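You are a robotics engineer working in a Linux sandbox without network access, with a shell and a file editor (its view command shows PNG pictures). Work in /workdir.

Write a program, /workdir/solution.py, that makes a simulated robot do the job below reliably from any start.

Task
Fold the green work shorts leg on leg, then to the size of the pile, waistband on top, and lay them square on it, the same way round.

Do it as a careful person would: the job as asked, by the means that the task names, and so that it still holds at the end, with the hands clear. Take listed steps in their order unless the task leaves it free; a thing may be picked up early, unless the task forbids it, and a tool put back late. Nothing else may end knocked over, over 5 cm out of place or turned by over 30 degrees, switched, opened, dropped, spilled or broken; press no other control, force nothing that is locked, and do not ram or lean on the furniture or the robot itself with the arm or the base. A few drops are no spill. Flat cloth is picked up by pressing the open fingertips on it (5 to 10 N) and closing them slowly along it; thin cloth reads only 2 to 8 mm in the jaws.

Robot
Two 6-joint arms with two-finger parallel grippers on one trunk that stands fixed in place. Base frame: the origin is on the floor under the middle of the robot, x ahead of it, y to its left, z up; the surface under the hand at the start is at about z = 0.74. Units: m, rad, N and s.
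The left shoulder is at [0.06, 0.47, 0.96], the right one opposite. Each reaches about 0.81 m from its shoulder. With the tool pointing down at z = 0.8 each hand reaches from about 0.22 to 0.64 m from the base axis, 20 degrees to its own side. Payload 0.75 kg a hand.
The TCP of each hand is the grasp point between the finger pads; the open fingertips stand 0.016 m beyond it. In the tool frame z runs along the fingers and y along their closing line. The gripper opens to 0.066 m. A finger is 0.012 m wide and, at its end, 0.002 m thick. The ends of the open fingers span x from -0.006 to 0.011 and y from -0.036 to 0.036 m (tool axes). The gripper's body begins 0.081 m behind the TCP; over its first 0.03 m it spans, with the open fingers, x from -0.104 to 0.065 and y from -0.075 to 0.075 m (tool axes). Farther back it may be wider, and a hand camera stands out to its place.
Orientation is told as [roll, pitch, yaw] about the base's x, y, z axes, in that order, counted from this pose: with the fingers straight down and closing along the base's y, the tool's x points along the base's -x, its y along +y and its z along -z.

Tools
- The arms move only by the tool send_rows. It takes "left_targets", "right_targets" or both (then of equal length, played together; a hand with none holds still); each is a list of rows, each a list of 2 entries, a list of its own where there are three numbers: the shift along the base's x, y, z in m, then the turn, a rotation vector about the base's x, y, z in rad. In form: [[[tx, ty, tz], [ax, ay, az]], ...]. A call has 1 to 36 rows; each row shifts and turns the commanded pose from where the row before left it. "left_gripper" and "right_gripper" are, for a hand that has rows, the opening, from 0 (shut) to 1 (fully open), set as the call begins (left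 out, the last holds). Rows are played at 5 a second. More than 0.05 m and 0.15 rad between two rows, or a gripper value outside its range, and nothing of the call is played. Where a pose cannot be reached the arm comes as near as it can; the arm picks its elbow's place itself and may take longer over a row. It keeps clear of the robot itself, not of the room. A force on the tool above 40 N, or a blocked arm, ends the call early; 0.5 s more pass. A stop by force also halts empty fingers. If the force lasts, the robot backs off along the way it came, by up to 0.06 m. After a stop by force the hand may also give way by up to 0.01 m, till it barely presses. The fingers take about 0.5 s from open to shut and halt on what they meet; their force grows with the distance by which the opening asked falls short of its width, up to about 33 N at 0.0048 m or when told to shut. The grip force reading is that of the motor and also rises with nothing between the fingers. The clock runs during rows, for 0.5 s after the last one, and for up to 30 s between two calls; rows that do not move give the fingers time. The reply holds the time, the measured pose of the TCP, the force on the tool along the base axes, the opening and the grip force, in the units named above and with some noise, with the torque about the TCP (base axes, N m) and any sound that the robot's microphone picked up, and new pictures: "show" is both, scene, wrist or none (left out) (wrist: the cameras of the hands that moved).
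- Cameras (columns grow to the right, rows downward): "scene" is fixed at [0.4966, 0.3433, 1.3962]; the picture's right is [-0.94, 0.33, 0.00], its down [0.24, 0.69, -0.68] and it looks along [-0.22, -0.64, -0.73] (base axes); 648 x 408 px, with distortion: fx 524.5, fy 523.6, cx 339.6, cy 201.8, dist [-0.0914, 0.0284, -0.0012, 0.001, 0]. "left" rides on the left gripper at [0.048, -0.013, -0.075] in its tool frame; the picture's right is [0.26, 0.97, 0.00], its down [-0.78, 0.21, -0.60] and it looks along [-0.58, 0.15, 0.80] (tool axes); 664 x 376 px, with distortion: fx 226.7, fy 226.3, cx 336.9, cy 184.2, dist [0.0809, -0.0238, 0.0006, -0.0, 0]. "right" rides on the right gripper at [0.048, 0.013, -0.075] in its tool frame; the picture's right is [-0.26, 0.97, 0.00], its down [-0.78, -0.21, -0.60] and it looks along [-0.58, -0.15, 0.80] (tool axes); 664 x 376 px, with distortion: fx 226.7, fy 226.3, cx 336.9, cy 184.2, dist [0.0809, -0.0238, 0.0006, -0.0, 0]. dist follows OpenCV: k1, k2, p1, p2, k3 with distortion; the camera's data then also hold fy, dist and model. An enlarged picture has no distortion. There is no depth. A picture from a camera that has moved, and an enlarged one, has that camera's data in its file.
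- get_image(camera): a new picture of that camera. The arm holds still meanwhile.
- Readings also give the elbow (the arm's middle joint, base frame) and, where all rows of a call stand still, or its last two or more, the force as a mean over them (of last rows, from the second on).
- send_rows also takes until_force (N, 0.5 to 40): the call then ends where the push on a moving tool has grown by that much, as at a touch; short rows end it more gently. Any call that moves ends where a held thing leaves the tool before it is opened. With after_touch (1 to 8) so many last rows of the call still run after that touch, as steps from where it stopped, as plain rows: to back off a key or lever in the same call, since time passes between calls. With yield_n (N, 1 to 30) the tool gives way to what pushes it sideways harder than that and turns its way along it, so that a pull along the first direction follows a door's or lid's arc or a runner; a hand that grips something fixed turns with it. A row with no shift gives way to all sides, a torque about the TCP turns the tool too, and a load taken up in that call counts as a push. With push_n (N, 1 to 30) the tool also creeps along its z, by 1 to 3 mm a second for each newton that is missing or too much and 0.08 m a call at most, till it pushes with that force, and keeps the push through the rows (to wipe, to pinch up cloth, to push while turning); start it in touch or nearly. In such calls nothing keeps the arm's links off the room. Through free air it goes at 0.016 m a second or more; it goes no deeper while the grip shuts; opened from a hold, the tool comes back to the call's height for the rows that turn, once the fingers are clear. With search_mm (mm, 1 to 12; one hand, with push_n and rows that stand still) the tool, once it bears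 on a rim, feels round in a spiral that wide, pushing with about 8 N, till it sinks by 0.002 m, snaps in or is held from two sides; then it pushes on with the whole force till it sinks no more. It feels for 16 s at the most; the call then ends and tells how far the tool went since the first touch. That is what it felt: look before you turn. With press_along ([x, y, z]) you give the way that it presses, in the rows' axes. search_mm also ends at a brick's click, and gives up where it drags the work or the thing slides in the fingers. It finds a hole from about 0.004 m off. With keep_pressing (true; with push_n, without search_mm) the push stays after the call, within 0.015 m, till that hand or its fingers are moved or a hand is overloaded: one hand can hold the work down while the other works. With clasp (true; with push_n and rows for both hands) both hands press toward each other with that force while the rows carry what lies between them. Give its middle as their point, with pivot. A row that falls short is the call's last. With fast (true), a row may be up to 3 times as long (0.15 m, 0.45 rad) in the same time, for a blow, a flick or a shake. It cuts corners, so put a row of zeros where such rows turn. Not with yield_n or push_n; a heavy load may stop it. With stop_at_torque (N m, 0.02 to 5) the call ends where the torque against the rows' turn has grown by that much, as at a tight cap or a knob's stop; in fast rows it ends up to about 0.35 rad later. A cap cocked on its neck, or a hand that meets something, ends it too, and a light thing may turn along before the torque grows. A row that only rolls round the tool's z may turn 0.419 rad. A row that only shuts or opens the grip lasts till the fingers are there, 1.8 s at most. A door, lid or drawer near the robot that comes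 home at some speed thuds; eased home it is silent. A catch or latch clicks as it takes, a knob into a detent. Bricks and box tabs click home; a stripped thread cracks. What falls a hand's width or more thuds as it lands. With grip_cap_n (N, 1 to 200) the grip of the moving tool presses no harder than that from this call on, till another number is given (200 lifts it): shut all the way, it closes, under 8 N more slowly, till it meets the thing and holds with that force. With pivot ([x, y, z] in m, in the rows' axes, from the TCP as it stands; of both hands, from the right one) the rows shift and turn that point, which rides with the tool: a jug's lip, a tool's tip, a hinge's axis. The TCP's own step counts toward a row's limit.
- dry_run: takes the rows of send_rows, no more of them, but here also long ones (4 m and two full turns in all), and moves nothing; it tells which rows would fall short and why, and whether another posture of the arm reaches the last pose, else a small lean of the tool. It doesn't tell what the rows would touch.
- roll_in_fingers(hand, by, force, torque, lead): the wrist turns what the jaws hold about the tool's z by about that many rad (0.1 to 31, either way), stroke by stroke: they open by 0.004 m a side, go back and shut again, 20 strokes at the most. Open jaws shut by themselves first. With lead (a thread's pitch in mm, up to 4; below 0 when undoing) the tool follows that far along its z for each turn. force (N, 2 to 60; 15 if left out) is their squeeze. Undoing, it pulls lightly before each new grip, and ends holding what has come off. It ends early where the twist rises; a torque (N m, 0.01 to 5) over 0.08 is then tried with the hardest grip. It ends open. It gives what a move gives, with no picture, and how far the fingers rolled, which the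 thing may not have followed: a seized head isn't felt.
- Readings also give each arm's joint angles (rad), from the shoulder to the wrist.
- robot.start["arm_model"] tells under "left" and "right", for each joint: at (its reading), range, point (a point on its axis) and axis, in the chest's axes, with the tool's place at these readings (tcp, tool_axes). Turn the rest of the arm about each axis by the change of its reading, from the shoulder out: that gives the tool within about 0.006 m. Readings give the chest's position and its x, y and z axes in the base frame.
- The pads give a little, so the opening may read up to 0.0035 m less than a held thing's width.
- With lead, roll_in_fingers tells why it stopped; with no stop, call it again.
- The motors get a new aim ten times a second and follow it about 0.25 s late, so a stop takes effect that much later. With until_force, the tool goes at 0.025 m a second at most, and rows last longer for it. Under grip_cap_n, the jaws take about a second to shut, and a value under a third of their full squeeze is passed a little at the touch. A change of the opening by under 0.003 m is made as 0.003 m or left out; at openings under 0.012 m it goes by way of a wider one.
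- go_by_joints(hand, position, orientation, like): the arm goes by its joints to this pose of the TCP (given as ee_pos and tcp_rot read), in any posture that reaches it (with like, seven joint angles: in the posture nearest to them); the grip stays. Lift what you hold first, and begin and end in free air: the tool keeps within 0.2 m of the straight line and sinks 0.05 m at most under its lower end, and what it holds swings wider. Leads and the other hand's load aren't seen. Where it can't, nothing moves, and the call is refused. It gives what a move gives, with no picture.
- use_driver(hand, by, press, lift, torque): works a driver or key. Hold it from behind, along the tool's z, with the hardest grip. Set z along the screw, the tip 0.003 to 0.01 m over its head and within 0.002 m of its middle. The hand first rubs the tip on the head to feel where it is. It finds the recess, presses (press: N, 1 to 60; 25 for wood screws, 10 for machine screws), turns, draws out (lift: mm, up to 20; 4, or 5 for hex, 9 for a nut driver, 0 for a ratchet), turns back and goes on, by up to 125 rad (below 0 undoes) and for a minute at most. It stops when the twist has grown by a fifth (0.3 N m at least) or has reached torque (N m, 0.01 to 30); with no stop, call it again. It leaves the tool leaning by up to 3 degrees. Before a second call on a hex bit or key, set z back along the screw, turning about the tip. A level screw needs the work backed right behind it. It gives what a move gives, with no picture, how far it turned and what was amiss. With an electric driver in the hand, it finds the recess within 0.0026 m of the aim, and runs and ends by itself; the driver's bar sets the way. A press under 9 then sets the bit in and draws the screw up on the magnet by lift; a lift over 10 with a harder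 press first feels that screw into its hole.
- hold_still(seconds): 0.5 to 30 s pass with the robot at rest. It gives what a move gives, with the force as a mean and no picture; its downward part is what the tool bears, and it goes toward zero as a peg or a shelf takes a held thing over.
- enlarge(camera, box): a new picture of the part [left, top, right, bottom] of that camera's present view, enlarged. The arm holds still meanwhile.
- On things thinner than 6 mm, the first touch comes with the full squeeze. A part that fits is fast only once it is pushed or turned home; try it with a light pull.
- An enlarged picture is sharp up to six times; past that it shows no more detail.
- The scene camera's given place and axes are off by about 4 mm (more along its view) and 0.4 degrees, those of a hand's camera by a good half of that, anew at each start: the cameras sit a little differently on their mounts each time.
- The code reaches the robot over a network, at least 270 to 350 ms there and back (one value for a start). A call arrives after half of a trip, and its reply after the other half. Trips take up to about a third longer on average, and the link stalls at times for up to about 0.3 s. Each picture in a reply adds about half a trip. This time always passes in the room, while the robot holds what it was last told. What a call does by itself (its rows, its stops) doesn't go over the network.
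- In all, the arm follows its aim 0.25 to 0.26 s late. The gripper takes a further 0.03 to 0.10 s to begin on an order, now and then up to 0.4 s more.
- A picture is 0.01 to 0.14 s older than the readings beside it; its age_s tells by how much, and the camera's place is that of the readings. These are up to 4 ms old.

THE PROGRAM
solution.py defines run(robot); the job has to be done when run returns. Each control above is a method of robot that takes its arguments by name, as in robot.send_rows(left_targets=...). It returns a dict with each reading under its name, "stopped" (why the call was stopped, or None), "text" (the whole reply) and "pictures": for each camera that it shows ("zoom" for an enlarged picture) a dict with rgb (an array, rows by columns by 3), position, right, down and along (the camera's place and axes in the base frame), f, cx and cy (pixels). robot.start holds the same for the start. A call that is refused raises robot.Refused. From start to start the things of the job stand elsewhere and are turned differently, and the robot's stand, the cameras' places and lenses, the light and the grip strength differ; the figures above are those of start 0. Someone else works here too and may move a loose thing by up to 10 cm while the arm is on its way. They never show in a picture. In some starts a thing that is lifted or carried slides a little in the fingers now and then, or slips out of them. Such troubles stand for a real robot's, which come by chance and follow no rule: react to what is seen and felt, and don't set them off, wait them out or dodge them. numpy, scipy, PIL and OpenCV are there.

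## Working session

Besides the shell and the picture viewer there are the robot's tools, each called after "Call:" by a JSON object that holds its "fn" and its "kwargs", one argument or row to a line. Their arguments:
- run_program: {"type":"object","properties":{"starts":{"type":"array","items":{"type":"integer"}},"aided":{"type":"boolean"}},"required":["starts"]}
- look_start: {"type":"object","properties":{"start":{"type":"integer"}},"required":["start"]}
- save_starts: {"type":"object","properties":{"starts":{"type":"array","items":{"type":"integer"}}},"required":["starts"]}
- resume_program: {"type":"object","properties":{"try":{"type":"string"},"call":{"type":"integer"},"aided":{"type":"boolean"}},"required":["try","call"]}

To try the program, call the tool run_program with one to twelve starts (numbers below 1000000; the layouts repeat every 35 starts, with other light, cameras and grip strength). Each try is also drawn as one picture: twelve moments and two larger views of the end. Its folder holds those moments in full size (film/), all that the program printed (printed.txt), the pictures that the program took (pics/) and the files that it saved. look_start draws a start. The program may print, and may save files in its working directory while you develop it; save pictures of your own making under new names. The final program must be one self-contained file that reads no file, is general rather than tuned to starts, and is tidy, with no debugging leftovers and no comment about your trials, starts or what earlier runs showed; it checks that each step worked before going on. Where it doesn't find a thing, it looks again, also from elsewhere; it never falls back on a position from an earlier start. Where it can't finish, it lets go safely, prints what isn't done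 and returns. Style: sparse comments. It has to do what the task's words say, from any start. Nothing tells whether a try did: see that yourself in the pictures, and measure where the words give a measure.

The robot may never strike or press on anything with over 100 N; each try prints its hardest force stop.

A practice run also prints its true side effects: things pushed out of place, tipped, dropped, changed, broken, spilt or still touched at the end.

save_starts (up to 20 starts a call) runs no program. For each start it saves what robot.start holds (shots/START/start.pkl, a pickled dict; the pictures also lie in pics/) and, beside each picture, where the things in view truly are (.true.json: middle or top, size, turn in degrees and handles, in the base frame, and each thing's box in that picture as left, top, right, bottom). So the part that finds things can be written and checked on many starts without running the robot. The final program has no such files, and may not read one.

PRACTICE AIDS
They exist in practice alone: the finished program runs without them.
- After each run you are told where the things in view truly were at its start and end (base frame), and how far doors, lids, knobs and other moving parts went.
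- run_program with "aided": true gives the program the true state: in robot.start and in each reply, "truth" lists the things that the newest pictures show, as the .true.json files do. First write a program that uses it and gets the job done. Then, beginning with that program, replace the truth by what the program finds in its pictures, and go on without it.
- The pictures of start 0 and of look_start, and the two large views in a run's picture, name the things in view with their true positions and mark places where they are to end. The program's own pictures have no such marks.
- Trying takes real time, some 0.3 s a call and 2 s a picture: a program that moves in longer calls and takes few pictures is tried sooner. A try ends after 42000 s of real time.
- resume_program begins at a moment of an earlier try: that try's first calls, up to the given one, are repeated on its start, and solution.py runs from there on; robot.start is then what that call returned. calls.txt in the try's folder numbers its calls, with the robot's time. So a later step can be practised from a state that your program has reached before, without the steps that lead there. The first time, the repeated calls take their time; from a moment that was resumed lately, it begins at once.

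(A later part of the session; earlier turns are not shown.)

```bash
cd /workdir; ls; ls dev; ls runs | tail -30; cat dev/lib1.py
```

```text
dev
pics
runs
shots
solution.py
start0
build.py
cal.py
e1.py
e2.py
e3.py
e4.py
e5.py
e6.py
fake.py
ik.py
lib0.py
lib1.py
mont.py
o.png
o2.png
sheet.py
sheet0.png
sheet1.png
sheet2.png
sheet2.py
tr.py
vis.py
z.py
002_start1
004_start1
006_start1
006_start246
006_start316
007_start1
007_start106
007_start211
007_start316
008_start1
008_start316
009_start1
009_start106
009_start246
009_start316
010_start0
010_start12
010_start17
010_start2
010_start21
010_start26
010_start3
010_start316
010_start33
010_start4
010_start8
010_start80
import time, pickle
import numpy as np, cv2
from scipy.spatial.transform import Rotation as Rot
from scipy.optimize import least_squares, minimize

R0 = np.diag([-1.0, 1.0, -1.0])
SH = {'left': np.array([0.06, 0.47, 0.96]), 'right': np.array([0.06, -0.47, 0.96])}
TIP = np.array([0.0025, 0, 0.016])
ZT = 0.742
D = np.radians
L1, L2, L3, OFF = 0.3059, 0.300, 0.1997, 0.1974
HULL = np.array([[x, y, z] for x, y, z in [(0.065, 0.035, -0.081), (0.035, 0.075, -0.081), (-0.035, 0.075, -0.081), (-0.104, 0.03, -0.081), (0.02, 0.055, -0.04), (0.04, 0.05, -0.15)] for y in (y, -y)])
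np.set_printoptions(precision=4, suppress=True, linewidth=200)

def rpy(v):
    return Rot.from_euler('xyz', v).as_matrix() @ R0

def ori(yaw=0.0, pitch=0.0, roll=0.0):
    return Rot.from_euler('ZXY', [yaw, roll, -pitch]).as_matrix() @ R0

def u(a):
    return np.array([np.cos(a), np.sin(a)])

def at(xy, z):
    return np.array([xy[0], xy[1], z])

def ik(h, tip, R):
    w = tip - R @ TIP - L3 * R[..., 2] - SH[h]
    az = np.arctan2(w[..., 1], w[..., 0]); r = np.hypot(w[..., 0], w[..., 1]); d = np.hypot(r, w[..., 2])
    al = np.arctan2(r, w[..., 2]) - np.arccos(np.minimum(1.0, (L1**2 + d*d - L2**2) / (2*L1*d)))
    be = np.arctan2(r - L1*np.sin(al), w[..., 2] - L1*np.cos(al))
    ca, sa, cb, sb = np.cos(az), np.sin(az), np.cos(be), np.sin(be)
    B = np.moveaxis(np.array([[sb*ca, sb*sa, cb], [-sa, ca, 0*ca], [cb*ca, cb*sa, -sb]]), (0, 1), (-2, -1)) @ R
    q5 = np.arctan2(B[..., 1, 2], B[..., 2, 2]); q6 = np.arccos(np.clip(B[..., 0, 2], -1, 1))
    ax = B[..., 1, :] * np.cos(q5)[..., None] - B[..., 2, :] * np.sin(q5)[..., None]
    return d, al - OFF, q5, q6, np.arctan2(-ax[..., 0], ax[..., 1])

def strain(h, tip, R, sink=0.0, floor=ZT):
    d, q2, q5, q6, q7 = ik(h, tip - [0, 0, sink], R)
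    pts = tip + (HULL - TIP) @ np.swapaxes(R, -1, -2)
    plate = np.minimum(0.183 - pts[..., 0], 0.845 - pts[..., 2]).max(-1)
    return np.maximum([d - 0.588, 0.1 * (q2 - 1.17), 0.1 * (abs(q5) - 1.3), 0.1 * (0.45 - q6), 0.1 * (q6 - 2.1), 0.1 * (abs(q7) - 2.8),
                       floor + 0.015 - pts[..., 2].min(-1), plate], 0)

GRID = np.stack(np.meshgrid(*[np.linspace(-1, 1, 15)] * 2, [0.0]), -1).reshape(-1, 3)

def fit(h, tip, R, sink=0.0, w=(1, 1, 1), floor=ZT):
    if not strain(h, tip, R, sink, floor).any():
        return R
    best = np.zeros(3)
    for span in (1.0, 0.25, 0.06, 0.015):
        v = best + span * GRID
        Rs = R @ Rot.from_rotvec(v).as_matrix()
        i = np.argmin(np.sum((v * w)**2, 1) + 300 * strain(h, tip, Rs, sink, floor).sum(0))
        best = v[i]
    return Rs[i]

def PF(h, xy, z, R, **k):
    t = at(xy, z)
    return t, fit(h, t, R, **k)

def angs(R):
    a = np.degrees(Rot.from_matrix(R @ R0).as_euler('ZXY'))
    return np.array([a[0], -a[2], a[1]]).round(0)

_print = print
def print(*a):
    _print(*a, file=open('out.txt', 'a'))

class Bot:
    def __init__(s, robot):
        s.r = robot; s.last = robot.start; s.log = []
        s.cmd = {h: s.pose(h) for h in SH}
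        s.t0 = time.time()
    def pose(s, h):
        R = rpy(s.last[h + '_tcp_rot'])
        return np.array(s.last[h + '_ee_pos']) + R @ TIP, R
    def tip(s, h):
        return s.pose(h)[0]
    def rep(s, tag, hs=('left', 'right')):
        L = s.last
        print(f"[{len(s.log)} {tag}] t={L['t']} wall={time.time()-s.t0:.0f} {L['stopped'] or ''}")
        for h in hs:
            p, R = s.pose(h)
            print('   ', h, p, angs(R), 'err', (1000*(p - s.cmd[h][0])).round(1), 'F', L[h + '_ft_force'], 'w', L[h + '_width'], L[h + '_grasp_force'])
        extra = [l for l in L['text'].split('\n') if not l.startswith(('left_', 'right_', 't:', 'chest', 'left joints allow', 'right joints allow', 'pictures'))]
        if extra: print('    ', extra)
    def truth(s, show=True):
        for t in s.last.get('truth') or []:
            if 'own_corners' in t:
                if show: print('    T', t['centre'], t['own_corners'], 'neck', t['neck'], 'top', t['top_z'], 'open', t['lies_open'], {k: v for k, v in t.items() if k not in ('name','centre','own_corners','neck','top_z','lies_open','box','corners')} or '')
                return t
    def rows(s, paths, step, turn):
        n = max(len(p) for p in paths.values())
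        out = {h: [] for h in paths}
        cur = {h: s.cmd[h] for h in paths}
        for i in range(n):
            seg = {h: (cur[h], p[min(i, len(p) - 1)]) for h, p in paths.items()}
            rv = {h: Rot.from_matrix(b[1] @ a[1].T).as_rotvec() for h, (a, b) in seg.items()}
            k = max(1, *[int(np.ceil(max(np.linalg.norm(b[0] - a[0]) / step + 0.02 * np.linalg.norm(rv[h]) / step, np.linalg.norm(rv[h]) / turn))) for h, (a, b) in seg.items()])
            for h, (a, b) in seg.items():
                tcp = [a[0] + (b[0] - a[0]) * j / k - Rot.from_rotvec(rv[h] * j / k).as_matrix() @ a[1] @ TIP for j in range(k + 1)]
                out[h] += [[d.tolist(), (rv[h] / k).tolist()] for d in np.diff(tcp, axis=0)]
                cur[h] = b
        return out, cur
    def go(s, paths, step=0.048, turn=0.145, grip=None, show='none', tag='go', hold=0, **kw):
        paths = {h: (p if isinstance(p, list) else [p]) for h, p in paths.items()}
        rows, cur = s.rows(paths, step, turn)
        rows = {h: r + [[[0, 0, 0], [0, 0, 0]]] * hold for h, r in rows.items()}
        n = len(next(iter(rows.values())))
        for i in range(0, n, 36):
            a = {h + '_targets': r[i:i + 36] for h, r in rows.items()}
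            if grip is not None and i == 0:
                a.update({h + '_gripper': (grip[h] if isinstance(grip, dict) else grip) for h in rows})
            s.last = s.r.send_rows(show=show if i + 36 >= n else 'none', **a, **kw)
            s.log.append((tag, s.last))
            bad = s.last['stopped'] or 'out of reach' in s.last['text']
            if bad: break
        s.cmd.update(cur)
        s.rep(tag, list(paths))
        if bad or 'push_n' in kw:
            for h in paths: s.cmd[h] = (s.tip(h) - [0, 0, 0.01 * ('push_n' in kw)], s.pose(h)[1] if bad else cur[h][1])
        if show in ('both', 'scene'): s.truth()
        return not bad
    def still(s, hs, n=1, **kw):
        return s.go({h: s.cmd[h] for h in hs}, hold=n - 1, **kw)
    def by(s, d, **kw):
        return s.go({h: [(s.cmd[h][0] + x, s.cmd[h][1]) for x in np.atleast_2d(v)] for h, v in d.items()}, **kw)
    def rise(s, hs, dz, **kw):
        return s.go({h: PF(h, s.cmd[h][0], s.cmd[h][0][2] + dz, s.cmd[h][1]) for h in hs}, tag='up', **kw)
    def pic(s, cam):
        r = s.r.get_image(camera=cam)
        s.log.append(('pic', r))
        return r['pictures'][cam]
    def save(s):
        pickle.dump(s.log, open('log.pkl', 'wb'))
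    def press(s, T, z=ZT, opening=1.0, force=7, show='none'):
        s.go({h: [PF(h, xy, z + 0.07, R), (at(xy, z + 0.025), R)] for h, (xy, R) in T.items()}, grip=opening, tag='above', show='wrist' if show != 'none' else 'none')
        s.go({h: (s.cmd[h][0] + at(xy, z + 0.004) - s.tip(h), R) for h, (xy, R) in T.items()}, hold=3, step=0.015, push_n=force, press_along=[0, 0, -1], tag='press', show=show)
    def shut(s, hs, steps=(0,), show='none'):
        for g in steps:
            s.still(hs, 1, grip=g, tag='shut', show=show if g == 0 else 'none')

def variant(robot, table):
    p = robot.start['pictures']['scene']['position']
    return min(table, key=lambda k: np.linalg.norm(np.array(CAMS[k]) - p))

def frame(t):
    N = np.array(t['neck'][:2]); c = np.array(t['own_corners'])[:, :2]
    Q = (c[0] + c[1]) / 2
    w = (c[3] - c[2]); ang = np.arctan2(w[1], w[0]) - np.pi / 2
    return N - 0.48 * u(ang), ang
```

```bash
cd /workdir; cat dev/vis.py; cat dev/cal.py; cat dev/build.py
```

```text
def lens(pic):
    return np.array([[pic['f'], 0, pic['cx']], [0, pic.get('fy', pic['f']), pic['cy']], [0, 0, 1]]), np.array(pic.get('dist', np.zeros(5)), float)

def axes(pic):
    return np.array([pic['right'], pic['down'], pic['along']], float).T

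def rays(pic, px):
    n = cv2.undistortPoints(np.asarray(px, float).reshape(-1, 1, 2), *lens(pic)).reshape(-1, 2)
    return np.c_[n, np.ones(len(n))] @ axes(pic).T

def ground(o, d, z):
    return o[:2] + d[:, :2] * ((z - o[2]) / np.minimum(d[:, 2], -1e-3))[:, None]

def project(pic, P):
    c = (np.asarray(P, float) - pic['position']) @ axes(pic)
    x, y = c[..., 0] / c[..., 2], c[..., 1] / c[..., 2]
    K, (k1, k2, p1, p2, _) = lens(pic)
    r2 = x * x + y * y
    s = 1 + k1 * r2 + k2 * r2 * r2
    px = np.stack([(x * s + 2 * p1 * x * y + p2 * (r2 + 2 * x * x)) * K[0, 0] + K[0, 2],
                   (y * s + p1 * (r2 + 2 * y * y) + 2 * p2 * x * y) * K[1, 1] + K[1, 2]], -1)
    px[(c[..., 2] < 0.01) | (r2 > 3.2)] = -99
    return px

def inside(pic, px, margin=0):
    h, w = pic['rgb'].shape[:2]
    return (px[..., 0] >= margin) & (px[..., 1] >= margin) & (px[..., 0] <= w - 1 - margin) & (px[..., 1] <= h - 1 - margin)

def sample(im, px):
    h, w = im.shape[:2]
    return im[np.clip(np.rint(px[..., 1]).astype(int), 0, h - 1), np.clip(np.rint(px[..., 0]).astype(int), 0, w - 1)]

def white(pic):
    P = np.stack(np.meshgrid(np.arange(0.22, 0.78, 0.006), np.arange(-0.72, 0.5, 0.006), [ZT]), -1).reshape(-1, 3)
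    px = project(pic, P)
    c = sample(cv2.blur(pic['rgb'], (3, 3)), px[inside(pic, px)]).astype(float)
    c = c[c.max(1) < 253] if (c.max(1) < 253).mean() > 0.5 else c
    w = np.log(np.median(c[c.min(1) >= np.percentile(c.min(1), 92)], 0) + 2)
    return w - w[1]

def colours(pic, wb):
    L = np.log(cv2.GaussianBlur(pic['rgb'].astype('f4'), (0, 0), 1.0) + 2) - wb.astype('f4')
    return L[..., 1], L[..., 1] - L[..., 0], L[..., 1] - L[..., 2]

def clean(m, k=5):
    e = cv2.getStructuringElement(cv2.MORPH_ELLIPSE, (k, k))
    return cv2.morphologyEx(cv2.morphologyEx(m.astype('u1'), cv2.MORPH_OPEN, e), cv2.MORPH_CLOSE, np.ones((3, 3), 'u1'))

def green(pic, wb):
    v, g, y = colours(pic, wb)
    return clean((g > 0.035) & (y > 0.13) & (g + 0.6 * y > 0.15) & (g < 0.3) & (v > 3.2))

def outline(pic, mask, wb, rise=0.2):
    v = colours(pic, wb)[0]
    pts, nrm = [np.zeros((0, 2))], [np.zeros((0, 2))]
    for c in cv2.findContours(mask, cv2.RETR_LIST, cv2.CHAIN_APPROX_NONE)[0]:
        c = c[:, 0].astype(float)
        if len(c) < 50: continue
        t = np.roll(c, -3, 0) - np.roll(c, 3, 0)
        n = np.c_[-t[:, 1], t[:, 0]] / np.maximum(np.linalg.norm(t, axis=1), 1e-6)[:, None]
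        k = np.arange(-5, 5.1, 0.5)
        q = (c[:, None] + k[None, :, None] * n[:, None]).astype('f4')
        prof = cv2.remap(v, q[..., 0], q[..., 1], cv2.INTER_LINEAR, borderMode=cv2.BORDER_REPLICATE)
        ok = inside(pic, c, 6) & (prof[:, -3:].mean(1) > prof[:, :3].mean(1) + rise)
        d = np.maximum(np.diff(np.exp(prof), axis=1), 0)**2 + 1e-9
        off = (d * (k[1:] - 0.25)).sum(1) / d.sum(1)
        pts.append((c + off[:, None] * n)[ok]); nrm.append(n[ok])
    return np.vstack(pts), np.vstack(nrm)

from scipy.spatial import cKDTree
HALF = np.array([(0.188, 0), (0.185, 0.006), (0.175, 0.0125), (0.16, 0.017), (-0.002, 0.034), (-0.003, 0.321), (0.16, 0.306), (0.175, 0.302), (0.19, 0.29), (0.21, 0.289),
                 (0.26, 0.28), (0.3, 0.2695), (0.34, 0.255), (0.38, 0.237), (0.41, 0.221), (0.44, 0.204), (0.48, 0.204), (0.48, 0)])

class Shape:
    def __init__(s, poly):
        s.poly = np.asarray(poly, float)
        sign = np.sign(cv2.contourArea(s.poly.astype('f4'), True))
        P, N = [], []
        for a, b in zip(s.poly, np.roll(s.poly, -1, 0)):
            L = np.linalg.norm(b - a)
            k = int(L / 0.002) + 1
            P.append(a + (b - a) * ((np.arange(k) + 0.5) / k)[:, None])
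            N.append(np.tile(sign * np.array([b[1] - a[1], a[0] - b[0]]) / L, (k, 1)))
        s.P, s.N = np.vstack(P), np.vstack(N)
        s.tree = cKDTree(np.c_[s.P, 0.02 * s.N])

FLAT = Shape(np.vstack([HALF, HALF[-2:0:-1] * [1, -1]]))

def rot2(a):
    return np.array([[np.cos(a), -np.sin(a)], [np.sin(a), np.cos(a)]])
exec(open('dev/lib1.py').read()); print=_print; exec(open('dev/vis.py').read())
import glob,json
def tpose(t):
    c=np.array(t['own_corners'])[:,:2]; Q=(c[0]+c[1])/2; n=c[0]-c[1]; return Q,np.arctan2(-n[0],n[1])
def camfit(p,wb,Q,a,sig=0.01):
    px,n=outline(p,green(p,wb),wb); px,n=px[::3],n[::3]
    if len(px)<30: return None
    d=rays(p,px); d2=rays(p,px+n); o=np.array(p['position'])
    def G(v,d): return (ground(o+v[3:],d@Rot.from_rotvec(v[:3]).as_matrix().T,0.741)-Q)@rot2(a)
    v=np.zeros(6)
    for sc in (0.02,0.01,0.005,0.003,0.002,0.0015,0.0015):
        g=G(v,d); dn=G(v,d2)-g; w=np.linalg.norm(dn,axis=1); dn/=w[:,None]
        dist,i=FLAT.tree.query(np.c_[g,0.02*dn]); k=(dist<0.02+3*sc)&(w<0.01)
        if k.sum()<20: return None
        W=1/np.hypot(w[k]*0.7,0.001)
        f=lambda v:np.r_[((G(v,d[k])-FLAT.P[i[k]])*FLAT.N[i[k]]).sum(1)*W/4,v[:3]/0.1,v[3:]/sig]
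        r=least_squares(f,v,loss='cauchy',f_scale=max(sc/0.004,0.4)); v=r.x
    cov=np.linalg.inv(r.jac.T@r.jac)
    return v,np.sqrt(np.diag(cov)),np.median(abs(r.fun[:-6]))*4,k.sum()
if __name__=='__main__':
    out={'left':[],'right':[]}
    for f in sorted(glob.glob('shots/*/start.pkl'),key=lambda f:int(f.split('/')[1])):
        d=pickle.load(open(f,'rb')); s=f.split('/')[1]
        t=json.load(open(glob.glob(f'shots/{s}/pics/*scene.true.json')[0]))['things'][0]
        for h in SH:
            p=d['pictures'][h]; r=camfit(p,white(p),*tpose(t))
            if r is None: continue
            v=r[0]; R=rpy(d[h+'_tcp_rot']); tip=np.array(d[h+'_ee_pos'])+R@TIP
            et=v[3:]+np.cross(v[:3],tip-p['position'])
            out[h].append(np.r_[np.degrees(v[:3]),et*1000,np.degrees(r[1][:3]),r[2]])
            if int(s)<8: print(s,h,out[h][-1].round(1))
    for h in SH: a=np.array(out[h]); print(h,len(a)); print(a.mean(0).round(1)); print(a.std(0).round(1)); print(a.min(0).round(1)); print(a.max(0).round(1))
import sys, pickle, glob, os
cams={int(os.path.basename(d)):[round(float(x),4) for x in pickle.load(open(d+'/start.pkl','rb'))['pictures']['scene']['position']] for d in glob.glob('shots/*')}
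open('solution.py','w').write(''.join(open(f).read()+'\n' for f in sys.argv[1:])+'\nCAMS = '+repr(cams)+'\n')
```

```bash
cd /workdir; cat dev/e4.py; echo ------; cat dev/e5.py; echo -----; cat dev/e6.py; echo ----; cat dev/fake.py
```

```text
def loc(Q, ang, s, l):
    return Q + s * u(ang) + l * u(ang + np.pi / 2)

def lay1_path(W0, H0, RW, RH):
    L = np.linalg.norm(W0 - H0) - 0.003
    g0 = np.arctan2(*(W0 - H0)[::-1])
    He, ge = np.array([0.28, -0.08]), D(67)
    We = He + L * u(ge); n = u(ge + np.pi / 2)
    dw, dh = RW @ ori(g0).T, RH @ ori(g0).T
    def pair(W, H, zw, zh, keep, roll):
        W, H = at(W, zw), at(H, zh)
        M, d = (W + H) / 2, (W - H) / np.linalg.norm(W - H)
        g = np.arctan2(d[1], d[0]); Rg = ori(g, np.arcsin(d[2]), roll)
        out = []
        for h, p, R in (('left', M + d * L / 2, RW), ('right', M - d * L / 2, RH)):
            rel = Rot.from_matrix(ori(g0).T @ R).as_rotvec() * keep
            out.append((p, fit(h, p, Rg @ Rot.from_rotvec(rel).as_matrix())))
        return out
    Ws, Hs = We - 0.23 * n, He - 0.32 * n
    up = [pair(W0 + (Ws - W0) * k**1.5, H0 + (Hs - H0) * k**1.5, ZT + 0.225 * min(1, 1.15 * k), ZT + 0.305 * min(1, 1.15 * k), 1 - k, 0) for k in np.linspace(0, 1, 14)[1:]]
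    dn = [pair(Ws + (We - Ws) * k, Hs + (He - Hs) * k, ZT + 0.012 + 0.213 * (1 - k**1.15), ZT + 0.012 + 0.293 * (1 - k**1.15), 0, -D(20) * k) for k in np.linspace(0, 1, 14)[1:]]
    return up, dn

def run(robot):
    b = Bot(robot)
    v = variant(robot, [1, 316])
    try:
        Q, ang = frame(b.truth())
        Q1, a1 = np.array([0.225, 0.045]), D(22)
        pts = {'left': (0.24, 0.13), 'right': (0.2, -0.13)}
        T = {h: (loc(Q, ang, *p), fit(h, at(loc(Q, ang, *p), ZT), ori(ang), 0.02)) for h, p in pts.items()}
        b.press(T, force=3)
        off = {h: b.cmd[h][0] - at(T[h][0], 0) for h in T}
        b.go({h: [(at(loc(Q + (Q1 - Q) * k, ang + (a1 - ang) * k, *p), b.cmd[h][0][2]), Rot.from_euler('z', (a1 - ang) * k).as_matrix() @ T[h][1]) for k in np.linspace(0, 1, 6)[1:]] for h, p in pts.items()}, push_n=3, press_along=[0, 0, -1], tag='slide', step=0.03)
        b.by({h: [0, 0, 0.1] for h in T}, tag='up', show='both')
        Q, ang = frame(b.truth(False)); print('frame', Q, np.degrees(ang))
        c = np.array(b.truth(False)['own_corners'])[:, :2]
        A = loc(Q, ang, 0.045, -0.075); R = ori(ang)
        b.press({'right': (A, R)}, opening=0.3, force=3)
        b.by({'right': at(0.055 * u(ang + np.pi / 2), 0)}, push_n=3, press_along=[0, 0, -1], tag='slit', step=0.02)
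        b.by({'right': [0, 0, 0.06]}, tag='up', show='both', grip=0.3)
        t = b.truth(False)
        Q2, ang2 = frame(t)
        c2 = np.array(t['own_corners'])[:, :2]
        W = loc(Q2, ang2, 0.44, 0); H = (c2[0] + c2[1]) / 2 + 0.04 * u(ang2)
        g0 = np.arctan2(*(W - H)[::-1])
        RW = fit('left', at(W, ZT), ori(ang2), 0.025, w=(6, 1, 1.5)); RH = fit('right', at(H, ZT), ori(g0), 0.025, w=(6, 1, 1.5))
        print('W', W, angs(RW), strain('left', at(W, ZT), RW, 0.025), 'H', H, angs(RH), strain('right', at(H, ZT), RH, 0.025))
        up, dn = lay1_path(W, H, RW, RH)
        b.press({'left': (W, RW), 'right': (H, RH)}, show='both')
        b.shut(SH, (0,) if v == 1 else (0.6, 0.25, 0), show='both')
        off = {'left': b.tip('left') - at(W, ZT), 'right': b.tip('right') - at(H, ZT)}
        print('off', off)
        P = lambda seq: {'left': [p[0] for p in seq], 'right': [p[1] for p in seq]}
        b.go(P(up[:3]), show='both', tag='lift')
        if min(b.last[h + '_width'] for h in SH) < 0.001: return
        b.go(P(up[3:]), show='both', tag='lift', step=0.06 - 0.012)
        b.go(P(dn[:6]), show='both', tag='lay')
        b.go(P(dn[6:]), show='both', tag='lay')
        b.still(SH, 1, grip=0.35, tag='open')
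        b.go({h: [(b.cmd[h][0] - 0.03 * b.cmd[h][1][:, 2], b.cmd[h][1]), (b.cmd[h][0] + [0, 0, 0.1], b.cmd[h][1])] for h in SH}, tag='off')
        b.go({'left': PF('left', (0.42, 0.25), 1.0, ori(0, -0.5)), 'right': PF('right', (0.42, -0.15), 1.0, ori(0, -0.5))}, grip=1, show='both', tag='away')
    finally:
        b.save()
------
def loc(Q, ang, s, l):
    return Q + s * u(ang) + l * u(ang + np.pi / 2)

def half(s):
    return np.interp(s, [0, 0.17, 0.19, 0.25, 0.3, 0.35, 0.4, 0.44, 0.48], [0.317, 0.297, 0.285, 0.28, 0.266, 0.247, 0.222, 0.197, 0.197])

def stroke(Q0, a0, Q1, a1, n=9):
    C0, C1 = loc(Q0, a0, 0.23, 0), loc(Q1, a1, 0.23, 0)
    pts = np.array([(s, l) for s in np.arange(0.08, 0.43, 0.02) for l in np.arange(-0.26, 0.27, 0.02) if abs(l) < half(s) - 0.05 and (s > 0.24 or abs(l) > 0.08)])
    ks = np.linspace(0, 1, n)
    tr = np.array([C0 + (C1 - C0) * k + (pts[:, :1] - 0.23) * u(a0 + (a1 - a0) * k) + pts[:, 1:] * u(a0 + (a1 - a0) * k + np.pi / 2) for k in ks])
    pen = {}
    for h in SH:
        r = np.linalg.norm(tr - SH[h][:2], axis=2)
        pen[h] = 5 * np.maximum(r.max(0) - 0.62, 0) + 10 * np.maximum(0.26 - tr[..., 0].min(0), 0) + 10 * np.maximum(0.3 - r.min(0), 0)
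    sep = np.linalg.norm(pts[:, None] - pts[None], axis=2)
    mid = np.linalg.norm((pts[:, None] + pts[None]) / 2 - [0.23, 0], axis=2)
    cross = (tr[:, :, None, 1] - tr[:, None, :, 1]).min(0)
    cost = pen['left'][:, None] + pen['right'][None] - np.minimum(sep, 0.34) + 0.7 * mid + 5 * np.maximum(0.24 - sep, 0) + 5 * np.maximum(0.1 - cross, 0)
    i, j = np.unravel_index(cost.argmin(), cost.shape)
    return {h: [PF(h, tr[m, q], ZT, ori((a1 - a0) * (k - 0.5)), sink=0.025) for m, k in enumerate(ks)] for h, q in (('left', i), ('right', j))}, (pts[i], pts[j], cost.min())

def slide(b, Q1, a1):
    Q, ang = frame(b.truth(False))
    P, info = stroke(Q, ang, Q1, a1); print('stroke', info)
    b.press({h: (P[h][0][0][:2], P[h][0][1]) for h in P}, opening=0, force=2)
    b.go({h: [(at(p, b.cmd[h][0][2]), R) for p, R in P[h][1:]] for h in P}, push_n=2, press_along=[0, 0, -1], tag='slide', step=0.035, turn=0.14)
    b.rise(P, 0.09, show='scene')
    Q, ang = frame(b.truth(False)); print('frame', Q, np.degrees(ang))
    return Q, ang

def away(b):
    b.go({h: [(b.cmd[h][0] - 0.03 * b.cmd[h][1][:, 2], b.cmd[h][1]), PF(h, b.cmd[h][0], b.cmd[h][0][2] + 0.12, b.cmd[h][1])] for h in SH}, tag='off')
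    b.go({'left': PF('left', (0.36, 0.42), 1.05, ori(-0.6, -0.3)), 'right': PF('right', (0.36, -0.3), 1.05, ori(0.6, -0.3))}, grip=1, show='both', tag='away')

def page(b, sg):
    a1 = sg * D(100)
    Q1 = np.array([0.545, -0.08 if sg > 0 else 0.35])
    if sg > 0: slide(b, np.array([0.48, 0.13]) - 0.23 * u(D(50)), D(50))
    Q, ang = slide(b, Q1, a1)
    hh, hw = ('right', 'left') if sg > 0 else ('left', 'right')
    c = np.array(b.truth(False)['own_corners'])[:, :2]
    ch, cw = (c[0], c[3]) if sg > 0 else (c[1], c[2])
    f = -sg * u(ang + np.pi / 2)
    G = {hh: ch + 0.03 * u(ang) + 0.024 * f, hw: cw - 0.025 * u(ang) + 0.02 * f}
    yaw = {h: ang for h in SH}
    R = {h: fit(h, at(G[h], ZT), ori(yaw[h]), 0.02, w=(4, 1, 1)) for h in SH}
    b.press({h: (G[h], R[h]) for h in SH}, opening=0.8, force=5, show='both')
    b.shut(SH, show='wrist')
    if min(b.last[h + '_width'] for h in SH) < 0.001: return
    A = {hh: 0.27, hw: 0.15}
    dy = np.array([0, -0.08 if sg > 0 else -0.02])
    top = {hh: (G[hh] + dy, 0.29), hw: (G[hw] + dy - 0.06 * f, 0.2)}
    def taut(p):
        L = np.linalg.norm(G[hh] - G[hw]) - 0.004
        M, d = (p[hh] + p[hw]) / 2, p[hh] - p[hw]
        d = d / np.linalg.norm(d)
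        return {hh: M + d * L / 2, hw: M - d * L / 2}
    def path(ps):
        ps = [taut(p) for p in ps]
        return {h: [(p[h], fit(h, p[h], ori(yaw[h]))) for p in ps] for h in SH}
    b.go(path([{h: at(G[h] + (top[h][0] - G[h]) * k, ZT + top[h][1] * k) for h in SH} for k in np.linspace(0, 1, 9)[1:]]), show='both', tag='lift', step=0.04)
    c = np.array(b.truth(False)['own_corners'])[:, :2]
    fh, fw = (c[1], c[2]) if sg > 0 else (c[0], c[3])
    ang = np.arctan2(*(fw - fh)[::-1]) - sg * np.arctan2(0.12, 0.476)
    print('ang', np.degrees(ang))
    f = -sg * u(ang + np.pi / 2)
    E = {hh: fh + 0.03 * u(ang) - 0.05 * f, hw: fw - 0.025 * u(ang) - 0.046 * f}
    S = {h: b.cmd[h][0] for h in SH}
    M = {h: at(E[h] - A[h] * f, ZT + A[h] + 0.0) for h in SH}
    yaw = {h: ang for h in SH}
    ps = [{h: S[h] + (M[h] - S[h]) * k for h in SH} for k in (0.5, 1)]
    ps += [{h: at(E[h] - A[h] * (1 - k) * f, ZT + 0.018 + (A[h] - 0.018) * (1 - k**1.5)) for h in SH} for k in np.linspace(0, 1, 9)[1:]]
    P = path(ps)
    b.go({h: P[h][:6] for h in SH}, show='both', tag='turn', step=0.045)
    b.go({h: P[h][6:] for h in SH}, show='both', tag='lay', step=0.045)
    b.still(SH, 1, grip=0.6, tag='open')
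    away(b)

def spine(b, sh, tilt):
    Q, ang = frame(b.truth(False))
    Q, ang = slide(b, np.array([0.2, 0.0]), D(25))
    W0, H0 = loc(Q, ang, 0.435, 0), loc(Q, ang, sh, 0)
    RW = fit('left', at(W0, ZT), ori(ang), 0.025, w=(6, 1, 1.5)); RH = fit('right', at(H0, ZT), ori(ang), 0.025, w=(6, 1, 1.5))
    print(W0, angs(RW), H0, angs(RH))
    L = np.linalg.norm(W0 - H0) - 0.003
    ge = D(67); We = np.array([0.28, -0.08]) + 0.395 * u(ge); He = We - L * u(ge); n = u(ge + np.pi / 2)
    def pair(W, H, zw, zh, keep, roll):
        W, H = at(W, zw), at(H, zh)
        M, d = (W + H) / 2, (W - H) / np.linalg.norm(W - H)
        Rg = ori(np.arctan2(d[1], d[0]), np.arcsin(d[2]), roll)
        out = []
        for h, p, R in (('left', M + d * L / 2, RW), ('right', M - d * L / 2, RH)):
            rel = Rot.from_matrix(ori(ang).T @ R).as_rotvec() * keep
            out.append((p, fit(h, p, Rg @ Rot.from_rotvec(rel).as_matrix())))
        return out
    Ws, Hs = We - 0.25 * n, He - 0.27 * n
    zw, zh = 0.25 + tilt, 0.28
    up = [pair(W0 + (Ws - W0) * k**1.5, H0 + (Hs - H0) * k**1.5, ZT + zw * min(1, 1.15 * k), ZT + zh * min(1, 1.15 * k), 1 - k, 0) for k in np.linspace(0, 1, 12)[1:]]
    dn = [pair(Ws + (We - Ws) * k, Hs + (He - Hs) * k, ZT + 0.012 + (zw - 0.012) * (1 - k**1.15), ZT + 0.012 + (zh - 0.012) * (1 - k**1.15), 0, -D(20) * k) for k in np.linspace(0, 1, 11)[1:]]
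    b.press({'left': (W0, RW), 'right': (H0, RH)}, show='both', force=6)
    b.shut(SH, show='wrist')
    if min(b.last[h + '_width'] for h in SH) < 0.001: return
    P = lambda seq: {'left': [p[0] for p in seq], 'right': [p[1] for p in seq]}
    b.go(P(up[:5]), show='both', tag='lift')
    b.go(P(up[5:]), show='both', tag='lift')
    b.go(P(dn[:5]), show='both', tag='lay')
    b.go(P(dn[5:]), show='both', tag='lay')
    b.still(SH, 1, grip=0.5, tag='open')
    away(b)

def run(robot):
    b = Bot(robot)
    v = variant(robot, [1, 316, 246, 106])
    try:
        if v == 316: page(b, 1)
        if v == 246: page(b, -1)
        if v == 1: spine(b, 0.215, 0)
        if v == 106: spine(b, 0.16, 0)
    finally:
        b.save()
-----
def run(robot):
    b = Bot(robot)
    try:
        seq = [((0.38, 0.22), 1.0, (0, -20, 0), (0.38, -0.2), 1.0, (0, -20, 0)),
               ((0.36, 0.25), 0.93, (-50, -10, 0), (0.36, -0.1), 0.93, (50, -10, 0)),
               ((0.42, 0.28), 0.9, (-90, 0, 0), (0.42, -0.1), 0.9, (90, 0, 0)),
               ((0.55, 0.25), 0.88, (-30, 10, 0), (0.3, 0.0), 0.88, (20, -10, 0)),
               ((0.62, 0.15), 0.83, (15, 15, 0), (0.28, 0.05), 0.83, (15, 0, 0)),
               ((0.45, 0.3), 0.9, (60, 0, 0), (0.5, -0.1), 0.88, (-25, 0, 0)),
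               ((0.32, 0.1), 0.88, (0, 0, 0), (0.55, -0.25), 0.9, (60, 0, 0)),
               ((0.3, 0.35), 0.95, (0, -15, 15), (0.36, -0.3), 0.95, (0, -15, 25)),
               ((0.5, 0.3), 1.0, (0, -15, -20), (0.45, -0.45), 1.0, (90, 0, 0))]
        for pl, zl, al, pr, zr, ar in seq:
            b.go({'left': PF('left', pl, zl, ori(*D(al))), 'right': PF('right', pr, zr, ori(*D(ar)))}, show='wrist', hold=2)
        b.go({'left': PF('left', (0.36, 0.42), 1.05, ori(0)), 'right': PF('right', (0.36, -0.42), 1.05, ori(0, -0.4))}, show='both', hold=2)
    finally:
        b.save()
----
import sys, pickle, json, glob, numpy as np
from scipy.spatial.transform import Rotation as Rot
class Fake:
    def __init__(s, g, start):
        s.g=g
        s.start=pickle.load(open(f'shots/{start}/start.pkl','rb'))
        s.start['truth']=json.load(open(glob.glob(f'shots/{start}/pics/*scene.true.json')[0]))['things']
        s.st=dict(s.start); s.t=0
    def send_rows(s, **k):
        g=s.g; st=dict(s.st)
        P={}
        for h in ('left','right'):
            p=np.array(st[h+'_ee_pos']); R=g['rpy'](st[h+'_tcp_rot']); P[h]=[]
            for d,r in k.get(h+'_targets',[]):
                assert np.linalg.norm(d)<=0.05 and np.linalg.norm(r)<=0.15,(d,r)
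                p=p+d; R=Rot.from_rotvec(r).as_matrix()@R; P[h].append(p)
                e=g['strain'](h,p+R@g['TIP'],R)
                if e.max()>0.004: print('   !!',h,p,g['angs'](R),e)
            if not P[h]: P[h]=[p]
            st[h+'_ee_pos']=p.tolist(); st[h+'_tcp_rot']=Rot.from_matrix(R@g['R0']).as_euler('xyz').tolist()
            if h+'_gripper' in k: st[h+'_width']=max(0.004,0.066*k[h+'_gripper'])
        n=max(len(P[h]) for h in P)
        dm=min(np.linalg.norm(P['left'][min(i,len(P['left'])-1)]-P['right'][min(i,len(P['right'])-1)]) for i in range(n))
        if dm<0.22: print('   !! hands',dm)
        s.t+=0.2*n+0.9; st['t']=round(s.t,1); st['stopped']=None; st['text']=''
        s.st=st; return st
```

View /workdir/start0/pics/000_scene.png

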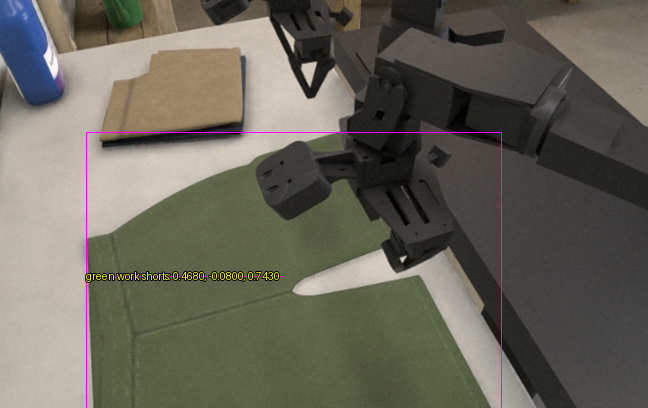

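```bash
cd /workdir; cat shots/1/pics/*scene.true.json; echo; ls runs/009_start1 runs/009_start1/pics; cat runs/009_start1/out.txt | head -70; ls /tmp/*.py
```

```text
{"time_s": 0.0, "things": [{"name": "green work shorts", "centre": [0.468, 0.079, 0.743], "corners": [[0.238, -0.244, 0.746], [0.714, -0.114, 0.747], [0.704, 0.279, 0.751], [0.223, 0.39, 0.746]], "top_z": 0.759, "own_corners": [[0.223, 0.39, 0.746], [0.238, -0.244, 0.746], [0.714, -0.114, 0.747], [0.704, 0.279, 0.751]], "lies_open": 1.0, "neck": [0.71, 0.085, 0.742], "box": [138, 189, 480, 409]}, {"name": "folded work shorts", "centre": [0.356, -0.491, 0.764], "size": [0.317, 0.278, 0.016], "yaw": -82.0, "tilt": 0, "foot_top_z": [0.756, 0.772], "box": [203, 128, 318, 191]}]}
runs/009_start1:
calls.txt
film
film.png
log.pkl
out.txt
pics
printed.txt
solution.py

runs/009_start1/pics:
000_left.json
000_left.png
000_right.json
000_right.png
000_scene.json
000_scene.png
005_scene.json
005_scene.png
006_left.json
006_left.png
006_right.json
006_right.png
007_left.json
007_left.png
007_right.json
007_right.png
007_scene.json
007_scene.png
008_left.json
008_left.png
008_right.json
008_right.png
010_left.json
010_left.png
010_right.json
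010_right.png
010_scene.json
010_scene.png
011_left.json
011_left.png
011_right.json
011_right.png
011_scene.json
011_scene.png
012_left.json
012_left.png
012_right.json
012_right.png
012_scene.json
012_scene.png
013_left.json
013_left.png
013_right.json
013_right.png
013_scene.json
013_scene.png
016_left.json
016_left.png
016_right.json
016_right.png
016_scene.json
016_scene.png
stroke (array([0.2 , 0.18]), array([ 0.26, -0.18]), np.float64(-0.3399999999999999))
[1 above] t=2.1 wall=6 
    left [0.4227 0.2593 0.775 ] [-12.   0.  -1.] err [-2.9  1.5  8. ] F [1.9, -2.3, 3.7] w 0.0 25.7
    right [ 0.4911 -0.1031  0.7706] [-12.  -0.  -0.] err [-3.5 -2.6  3.6] F [-11.2, -9.2, 2.9] w 0.0 25.5
[2 press] t=4.0 wall=61 
    left [0.4234 0.2592 0.742 ] [-12.   0.  -1.] err [-5.   2.9  4. ] F [-7.3, 3.9, 9.5] w 0.0 25.0
    right [ 0.4958 -0.0996  0.7401] [-12.   0.   0.] err [-2.3 -1.7 -2.3] F [-17.1, -14.3, 7.5] w 0.0 25.9
[3 slide] t=6.7 wall=214 
    left [0.3142 0.2467 0.742 ] [12.  1. -1.] err [ 9. -1. 10.] F [10.8, -4.7, 7.7] w 0.0 26.1
    right [ 0.5152 -0.0551  0.7416] [12.  8.  5.] err [ 3.5 -1.8 11.5] F [-10.8, -11.6, 6.6] w 0.0 26.3
[4 up] t=8.0 wall=281 
    left [0.3054 0.2536 0.819 ] [12. -0.  1.] err [-8.8  6.9 -2.9] F [-1.2, 1.4, -5.9] w 0.0 25.4
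    right [ 0.509  -0.0592  0.7953] [12.  6.  4.] err [ -6.2  -4.1 -26.3] F [-1.7, -2.2, -5.9] w 0.0 26.0
    T [0.424, 0.101, 0.742] [[0.091, 0.301, 0.735], [0.31, -0.267, 0.742], [0.721, 0.006, 0.745], [0.569, 0.37, 0.75]] neck [0.645, 0.191, 0.742] top 0.757 open 1.0 
frame [0.2021 0.006 ] 22.66455743469611
[0.6035 0.1737] [23. 15. -1.] [0.4005 0.0889] [23. 27.  1.]
[5 above] t=10.7 wall=297 
    left [0.592  0.1758 0.7711] [22. 15. -1.] err [-11.5   2.2   4.1] F [-4.2, 3.1, 2.8] w 0.0658 0.0
    right [0.4002 0.0897 0.7753] [23. 27.  1.] err [-0.3  0.8  8.3] F [2.5, 5.7, 4.9] w 0.0658 0.1
[6 press] t=12.9 wall=342 
    left [0.6067 0.1711 0.7435] [22. 16. -2.] err [-8.3 -0.4  1.7] F [-5.5, 1.3, 11.8] w 0.0658 0.3
    right [0.4018 0.0911 0.7459] [24. 28.  1.] err [1.1 3.  8.2] F [-7.1, -12.2, 12.9] w 0.066 0.2
    T [0.427, 0.101, 0.742] [[0.091, 0.301, 0.735], [0.31, -0.267, 0.742], [0.723, 0.003, 0.745], [0.578, 0.368, 0.75]] neck [0.652, 0.187, 0.742] top 0.757 open 1.0 
[7 shut] t=19.3 wall=588 
    left [0.6096 0.171  0.7435] [22. 17. -2.] err [ 3.  -0.1  9.9] F [7.8, -6.2, 10.3] w 0.0065 14.7
    right [0.4045 0.0918 0.7459] [23. 28.  2.] err [ 2.7  0.7 10. ] F [-2.5, -3.8, 11.2] w 0.0057 24.9
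[8 lift] t=21.7 wall=688 
    left [0.6187 0.1815 0.842 ] [ 35.  10. -11.] err [ -9.   -0.1 -30.1] F [15.0, -10.4, -3.8] w 0.0047 33.1
    right [0.4471 0.045  0.8487] [38. 19.  3.] err [ -8.4  -5.8 -40.2] F [-0.3, -1.2, -8.7] w 0.0052 24.3
    T [0.463, 0.075, 0.77] [[0.147, 0.149, 0.744], [0.345, -0.226, 0.744], [0.723, 0.091, 0.743], [0.61, 0.29, 0.751]] neck [0.653, 0.203, 0.866] top 0.869 open 0.69 
[9 lift] t=25.0 wall=798 
    left [0.6623 0.1814 0.9688] [ 78. -13. -30.] err [ -1.7  -3.1 -23.4] F [-8.5, 1.0, -6.1] w 0.0047 33.5
    right [ 0.5938 -0.0166  0.9934] [ 66.  37. -25.] err [ -4.7   3.6 -28.4] F [1.8, 3.3, -2.2] w 0.0055 24.5
    T [0.602, 0.028, 0.856] [[0.377, -0.027, 0.742], [0.463, -0.127, 0.745], [0.696, 0.189, 0.792], [0.656, 0.226, 0.805]] neck [0.668, 0.227, 0.974] top 1.008 open 0.2 
[10 lay] t=27.6 wall=870 
    left [0.5455 0.2322 0.8676] [70. -4. -8.] err [ -3.8  -2.1 -17.2] F [14.0, -10.0, -1.5] w 0.0047 32.9
    right [0.4712 0.0327 0.9002] [ 69.  19. -15.] err [-2.8  1.2 -1. ] F [3.3, 4.8, 2.1] w 0.0055 25.0
    T [0.534, 0.06, 0.792] [[0.376, -0.026, 0.742], [0.463, -0.129, 0.743], [0.638, 0.215, 0.742], [0.597, 0.251, 0.741]] neck [0.559, 0.276, 0.88] top 0.917 open 0.25 
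[11 lay] t=30.0 wall=932 
    left [0.4354 0.2849 0.7609] [ 67.   1. -13.] err [1.1 1.3 6.9] F [1.6, -3.2, 4.1] w 0.0047 33.0
    right [0.3503 0.0835 0.7575] [ 67.  11. -18.] err [ 0.8 -0.4  3.5] F [4.0, 6.7, 5.0] w 0.0055 25.2
    T [0.479, 0.092, 0.756] [[0.356, -0.024, 0.742], [0.482, -0.138, 0.743], [0.606, 0.26, 0.761], [0.589, 0.286, 0.745]] neck [0.444, 0.328, 0.778] top 0.815 open 0.36 
[12 open] t=32.7 wall=991 
    left [0.4339 0.2846 0.7605] [ 67.   1. -13.] err [-0.4  1.   6.5] F [-3.6, 1.2, 0.1] w 0.0328 0.1
    right [0.3495 0.0822 0.7527] [ 67.  10. -19.] err [-0.  -1.7 -1.3] F [-0.5, -2.0, 3.3] w 0.0325 0.1
[13 off] t=34.2 wall=1017 
    left [0.4296 0.2892 0.8623] [ 67.   2. -11.] err [ -4.7   5.6 -11.7] F [-0.2, 0.7, -7.1] w 0.0328 0.1
    right [0.3432 0.0771 0.8392] [ 69.  10. -19.] err [ -6.3  -6.7 -34.8] F [-1.8, -3.0, -5.5] w 0.0325 0.0
[14 away] t=37.7 wall=1031 
    left [0.3626 0.4199 1.0432] [-34. -19.  -2.] err [ 2.6 -0.1 -6.8] F [0.4, -0.1, -6.9] w 0.0658 0.0
    right [ 0.3603 -0.2969  1.0353] [ 34. -19.   1.] err [  0.3   3.1 -14.7] F [1.9, 0.7, -5.3] w 0.0655 0.1
    T [0.478, 0.092, 0.754] [[0.356, -0.024, 0.742], [0.482, -0.138, 0.742], [0.605, 0.261, 0.761], [0.589, 0.286, 0.745]] neck [0.424, 0.334, 0.754] top 0.809 open 0.38 
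/tmp/t1.py
/tmp/t10.py
/tmp/t2.py
/tmp/t3.py
/tmp/t4.py
/tmp/t5.py
/tmp/t6.py
/tmp/t7.py
/tmp/t8.py
/tmp/t9.py
```

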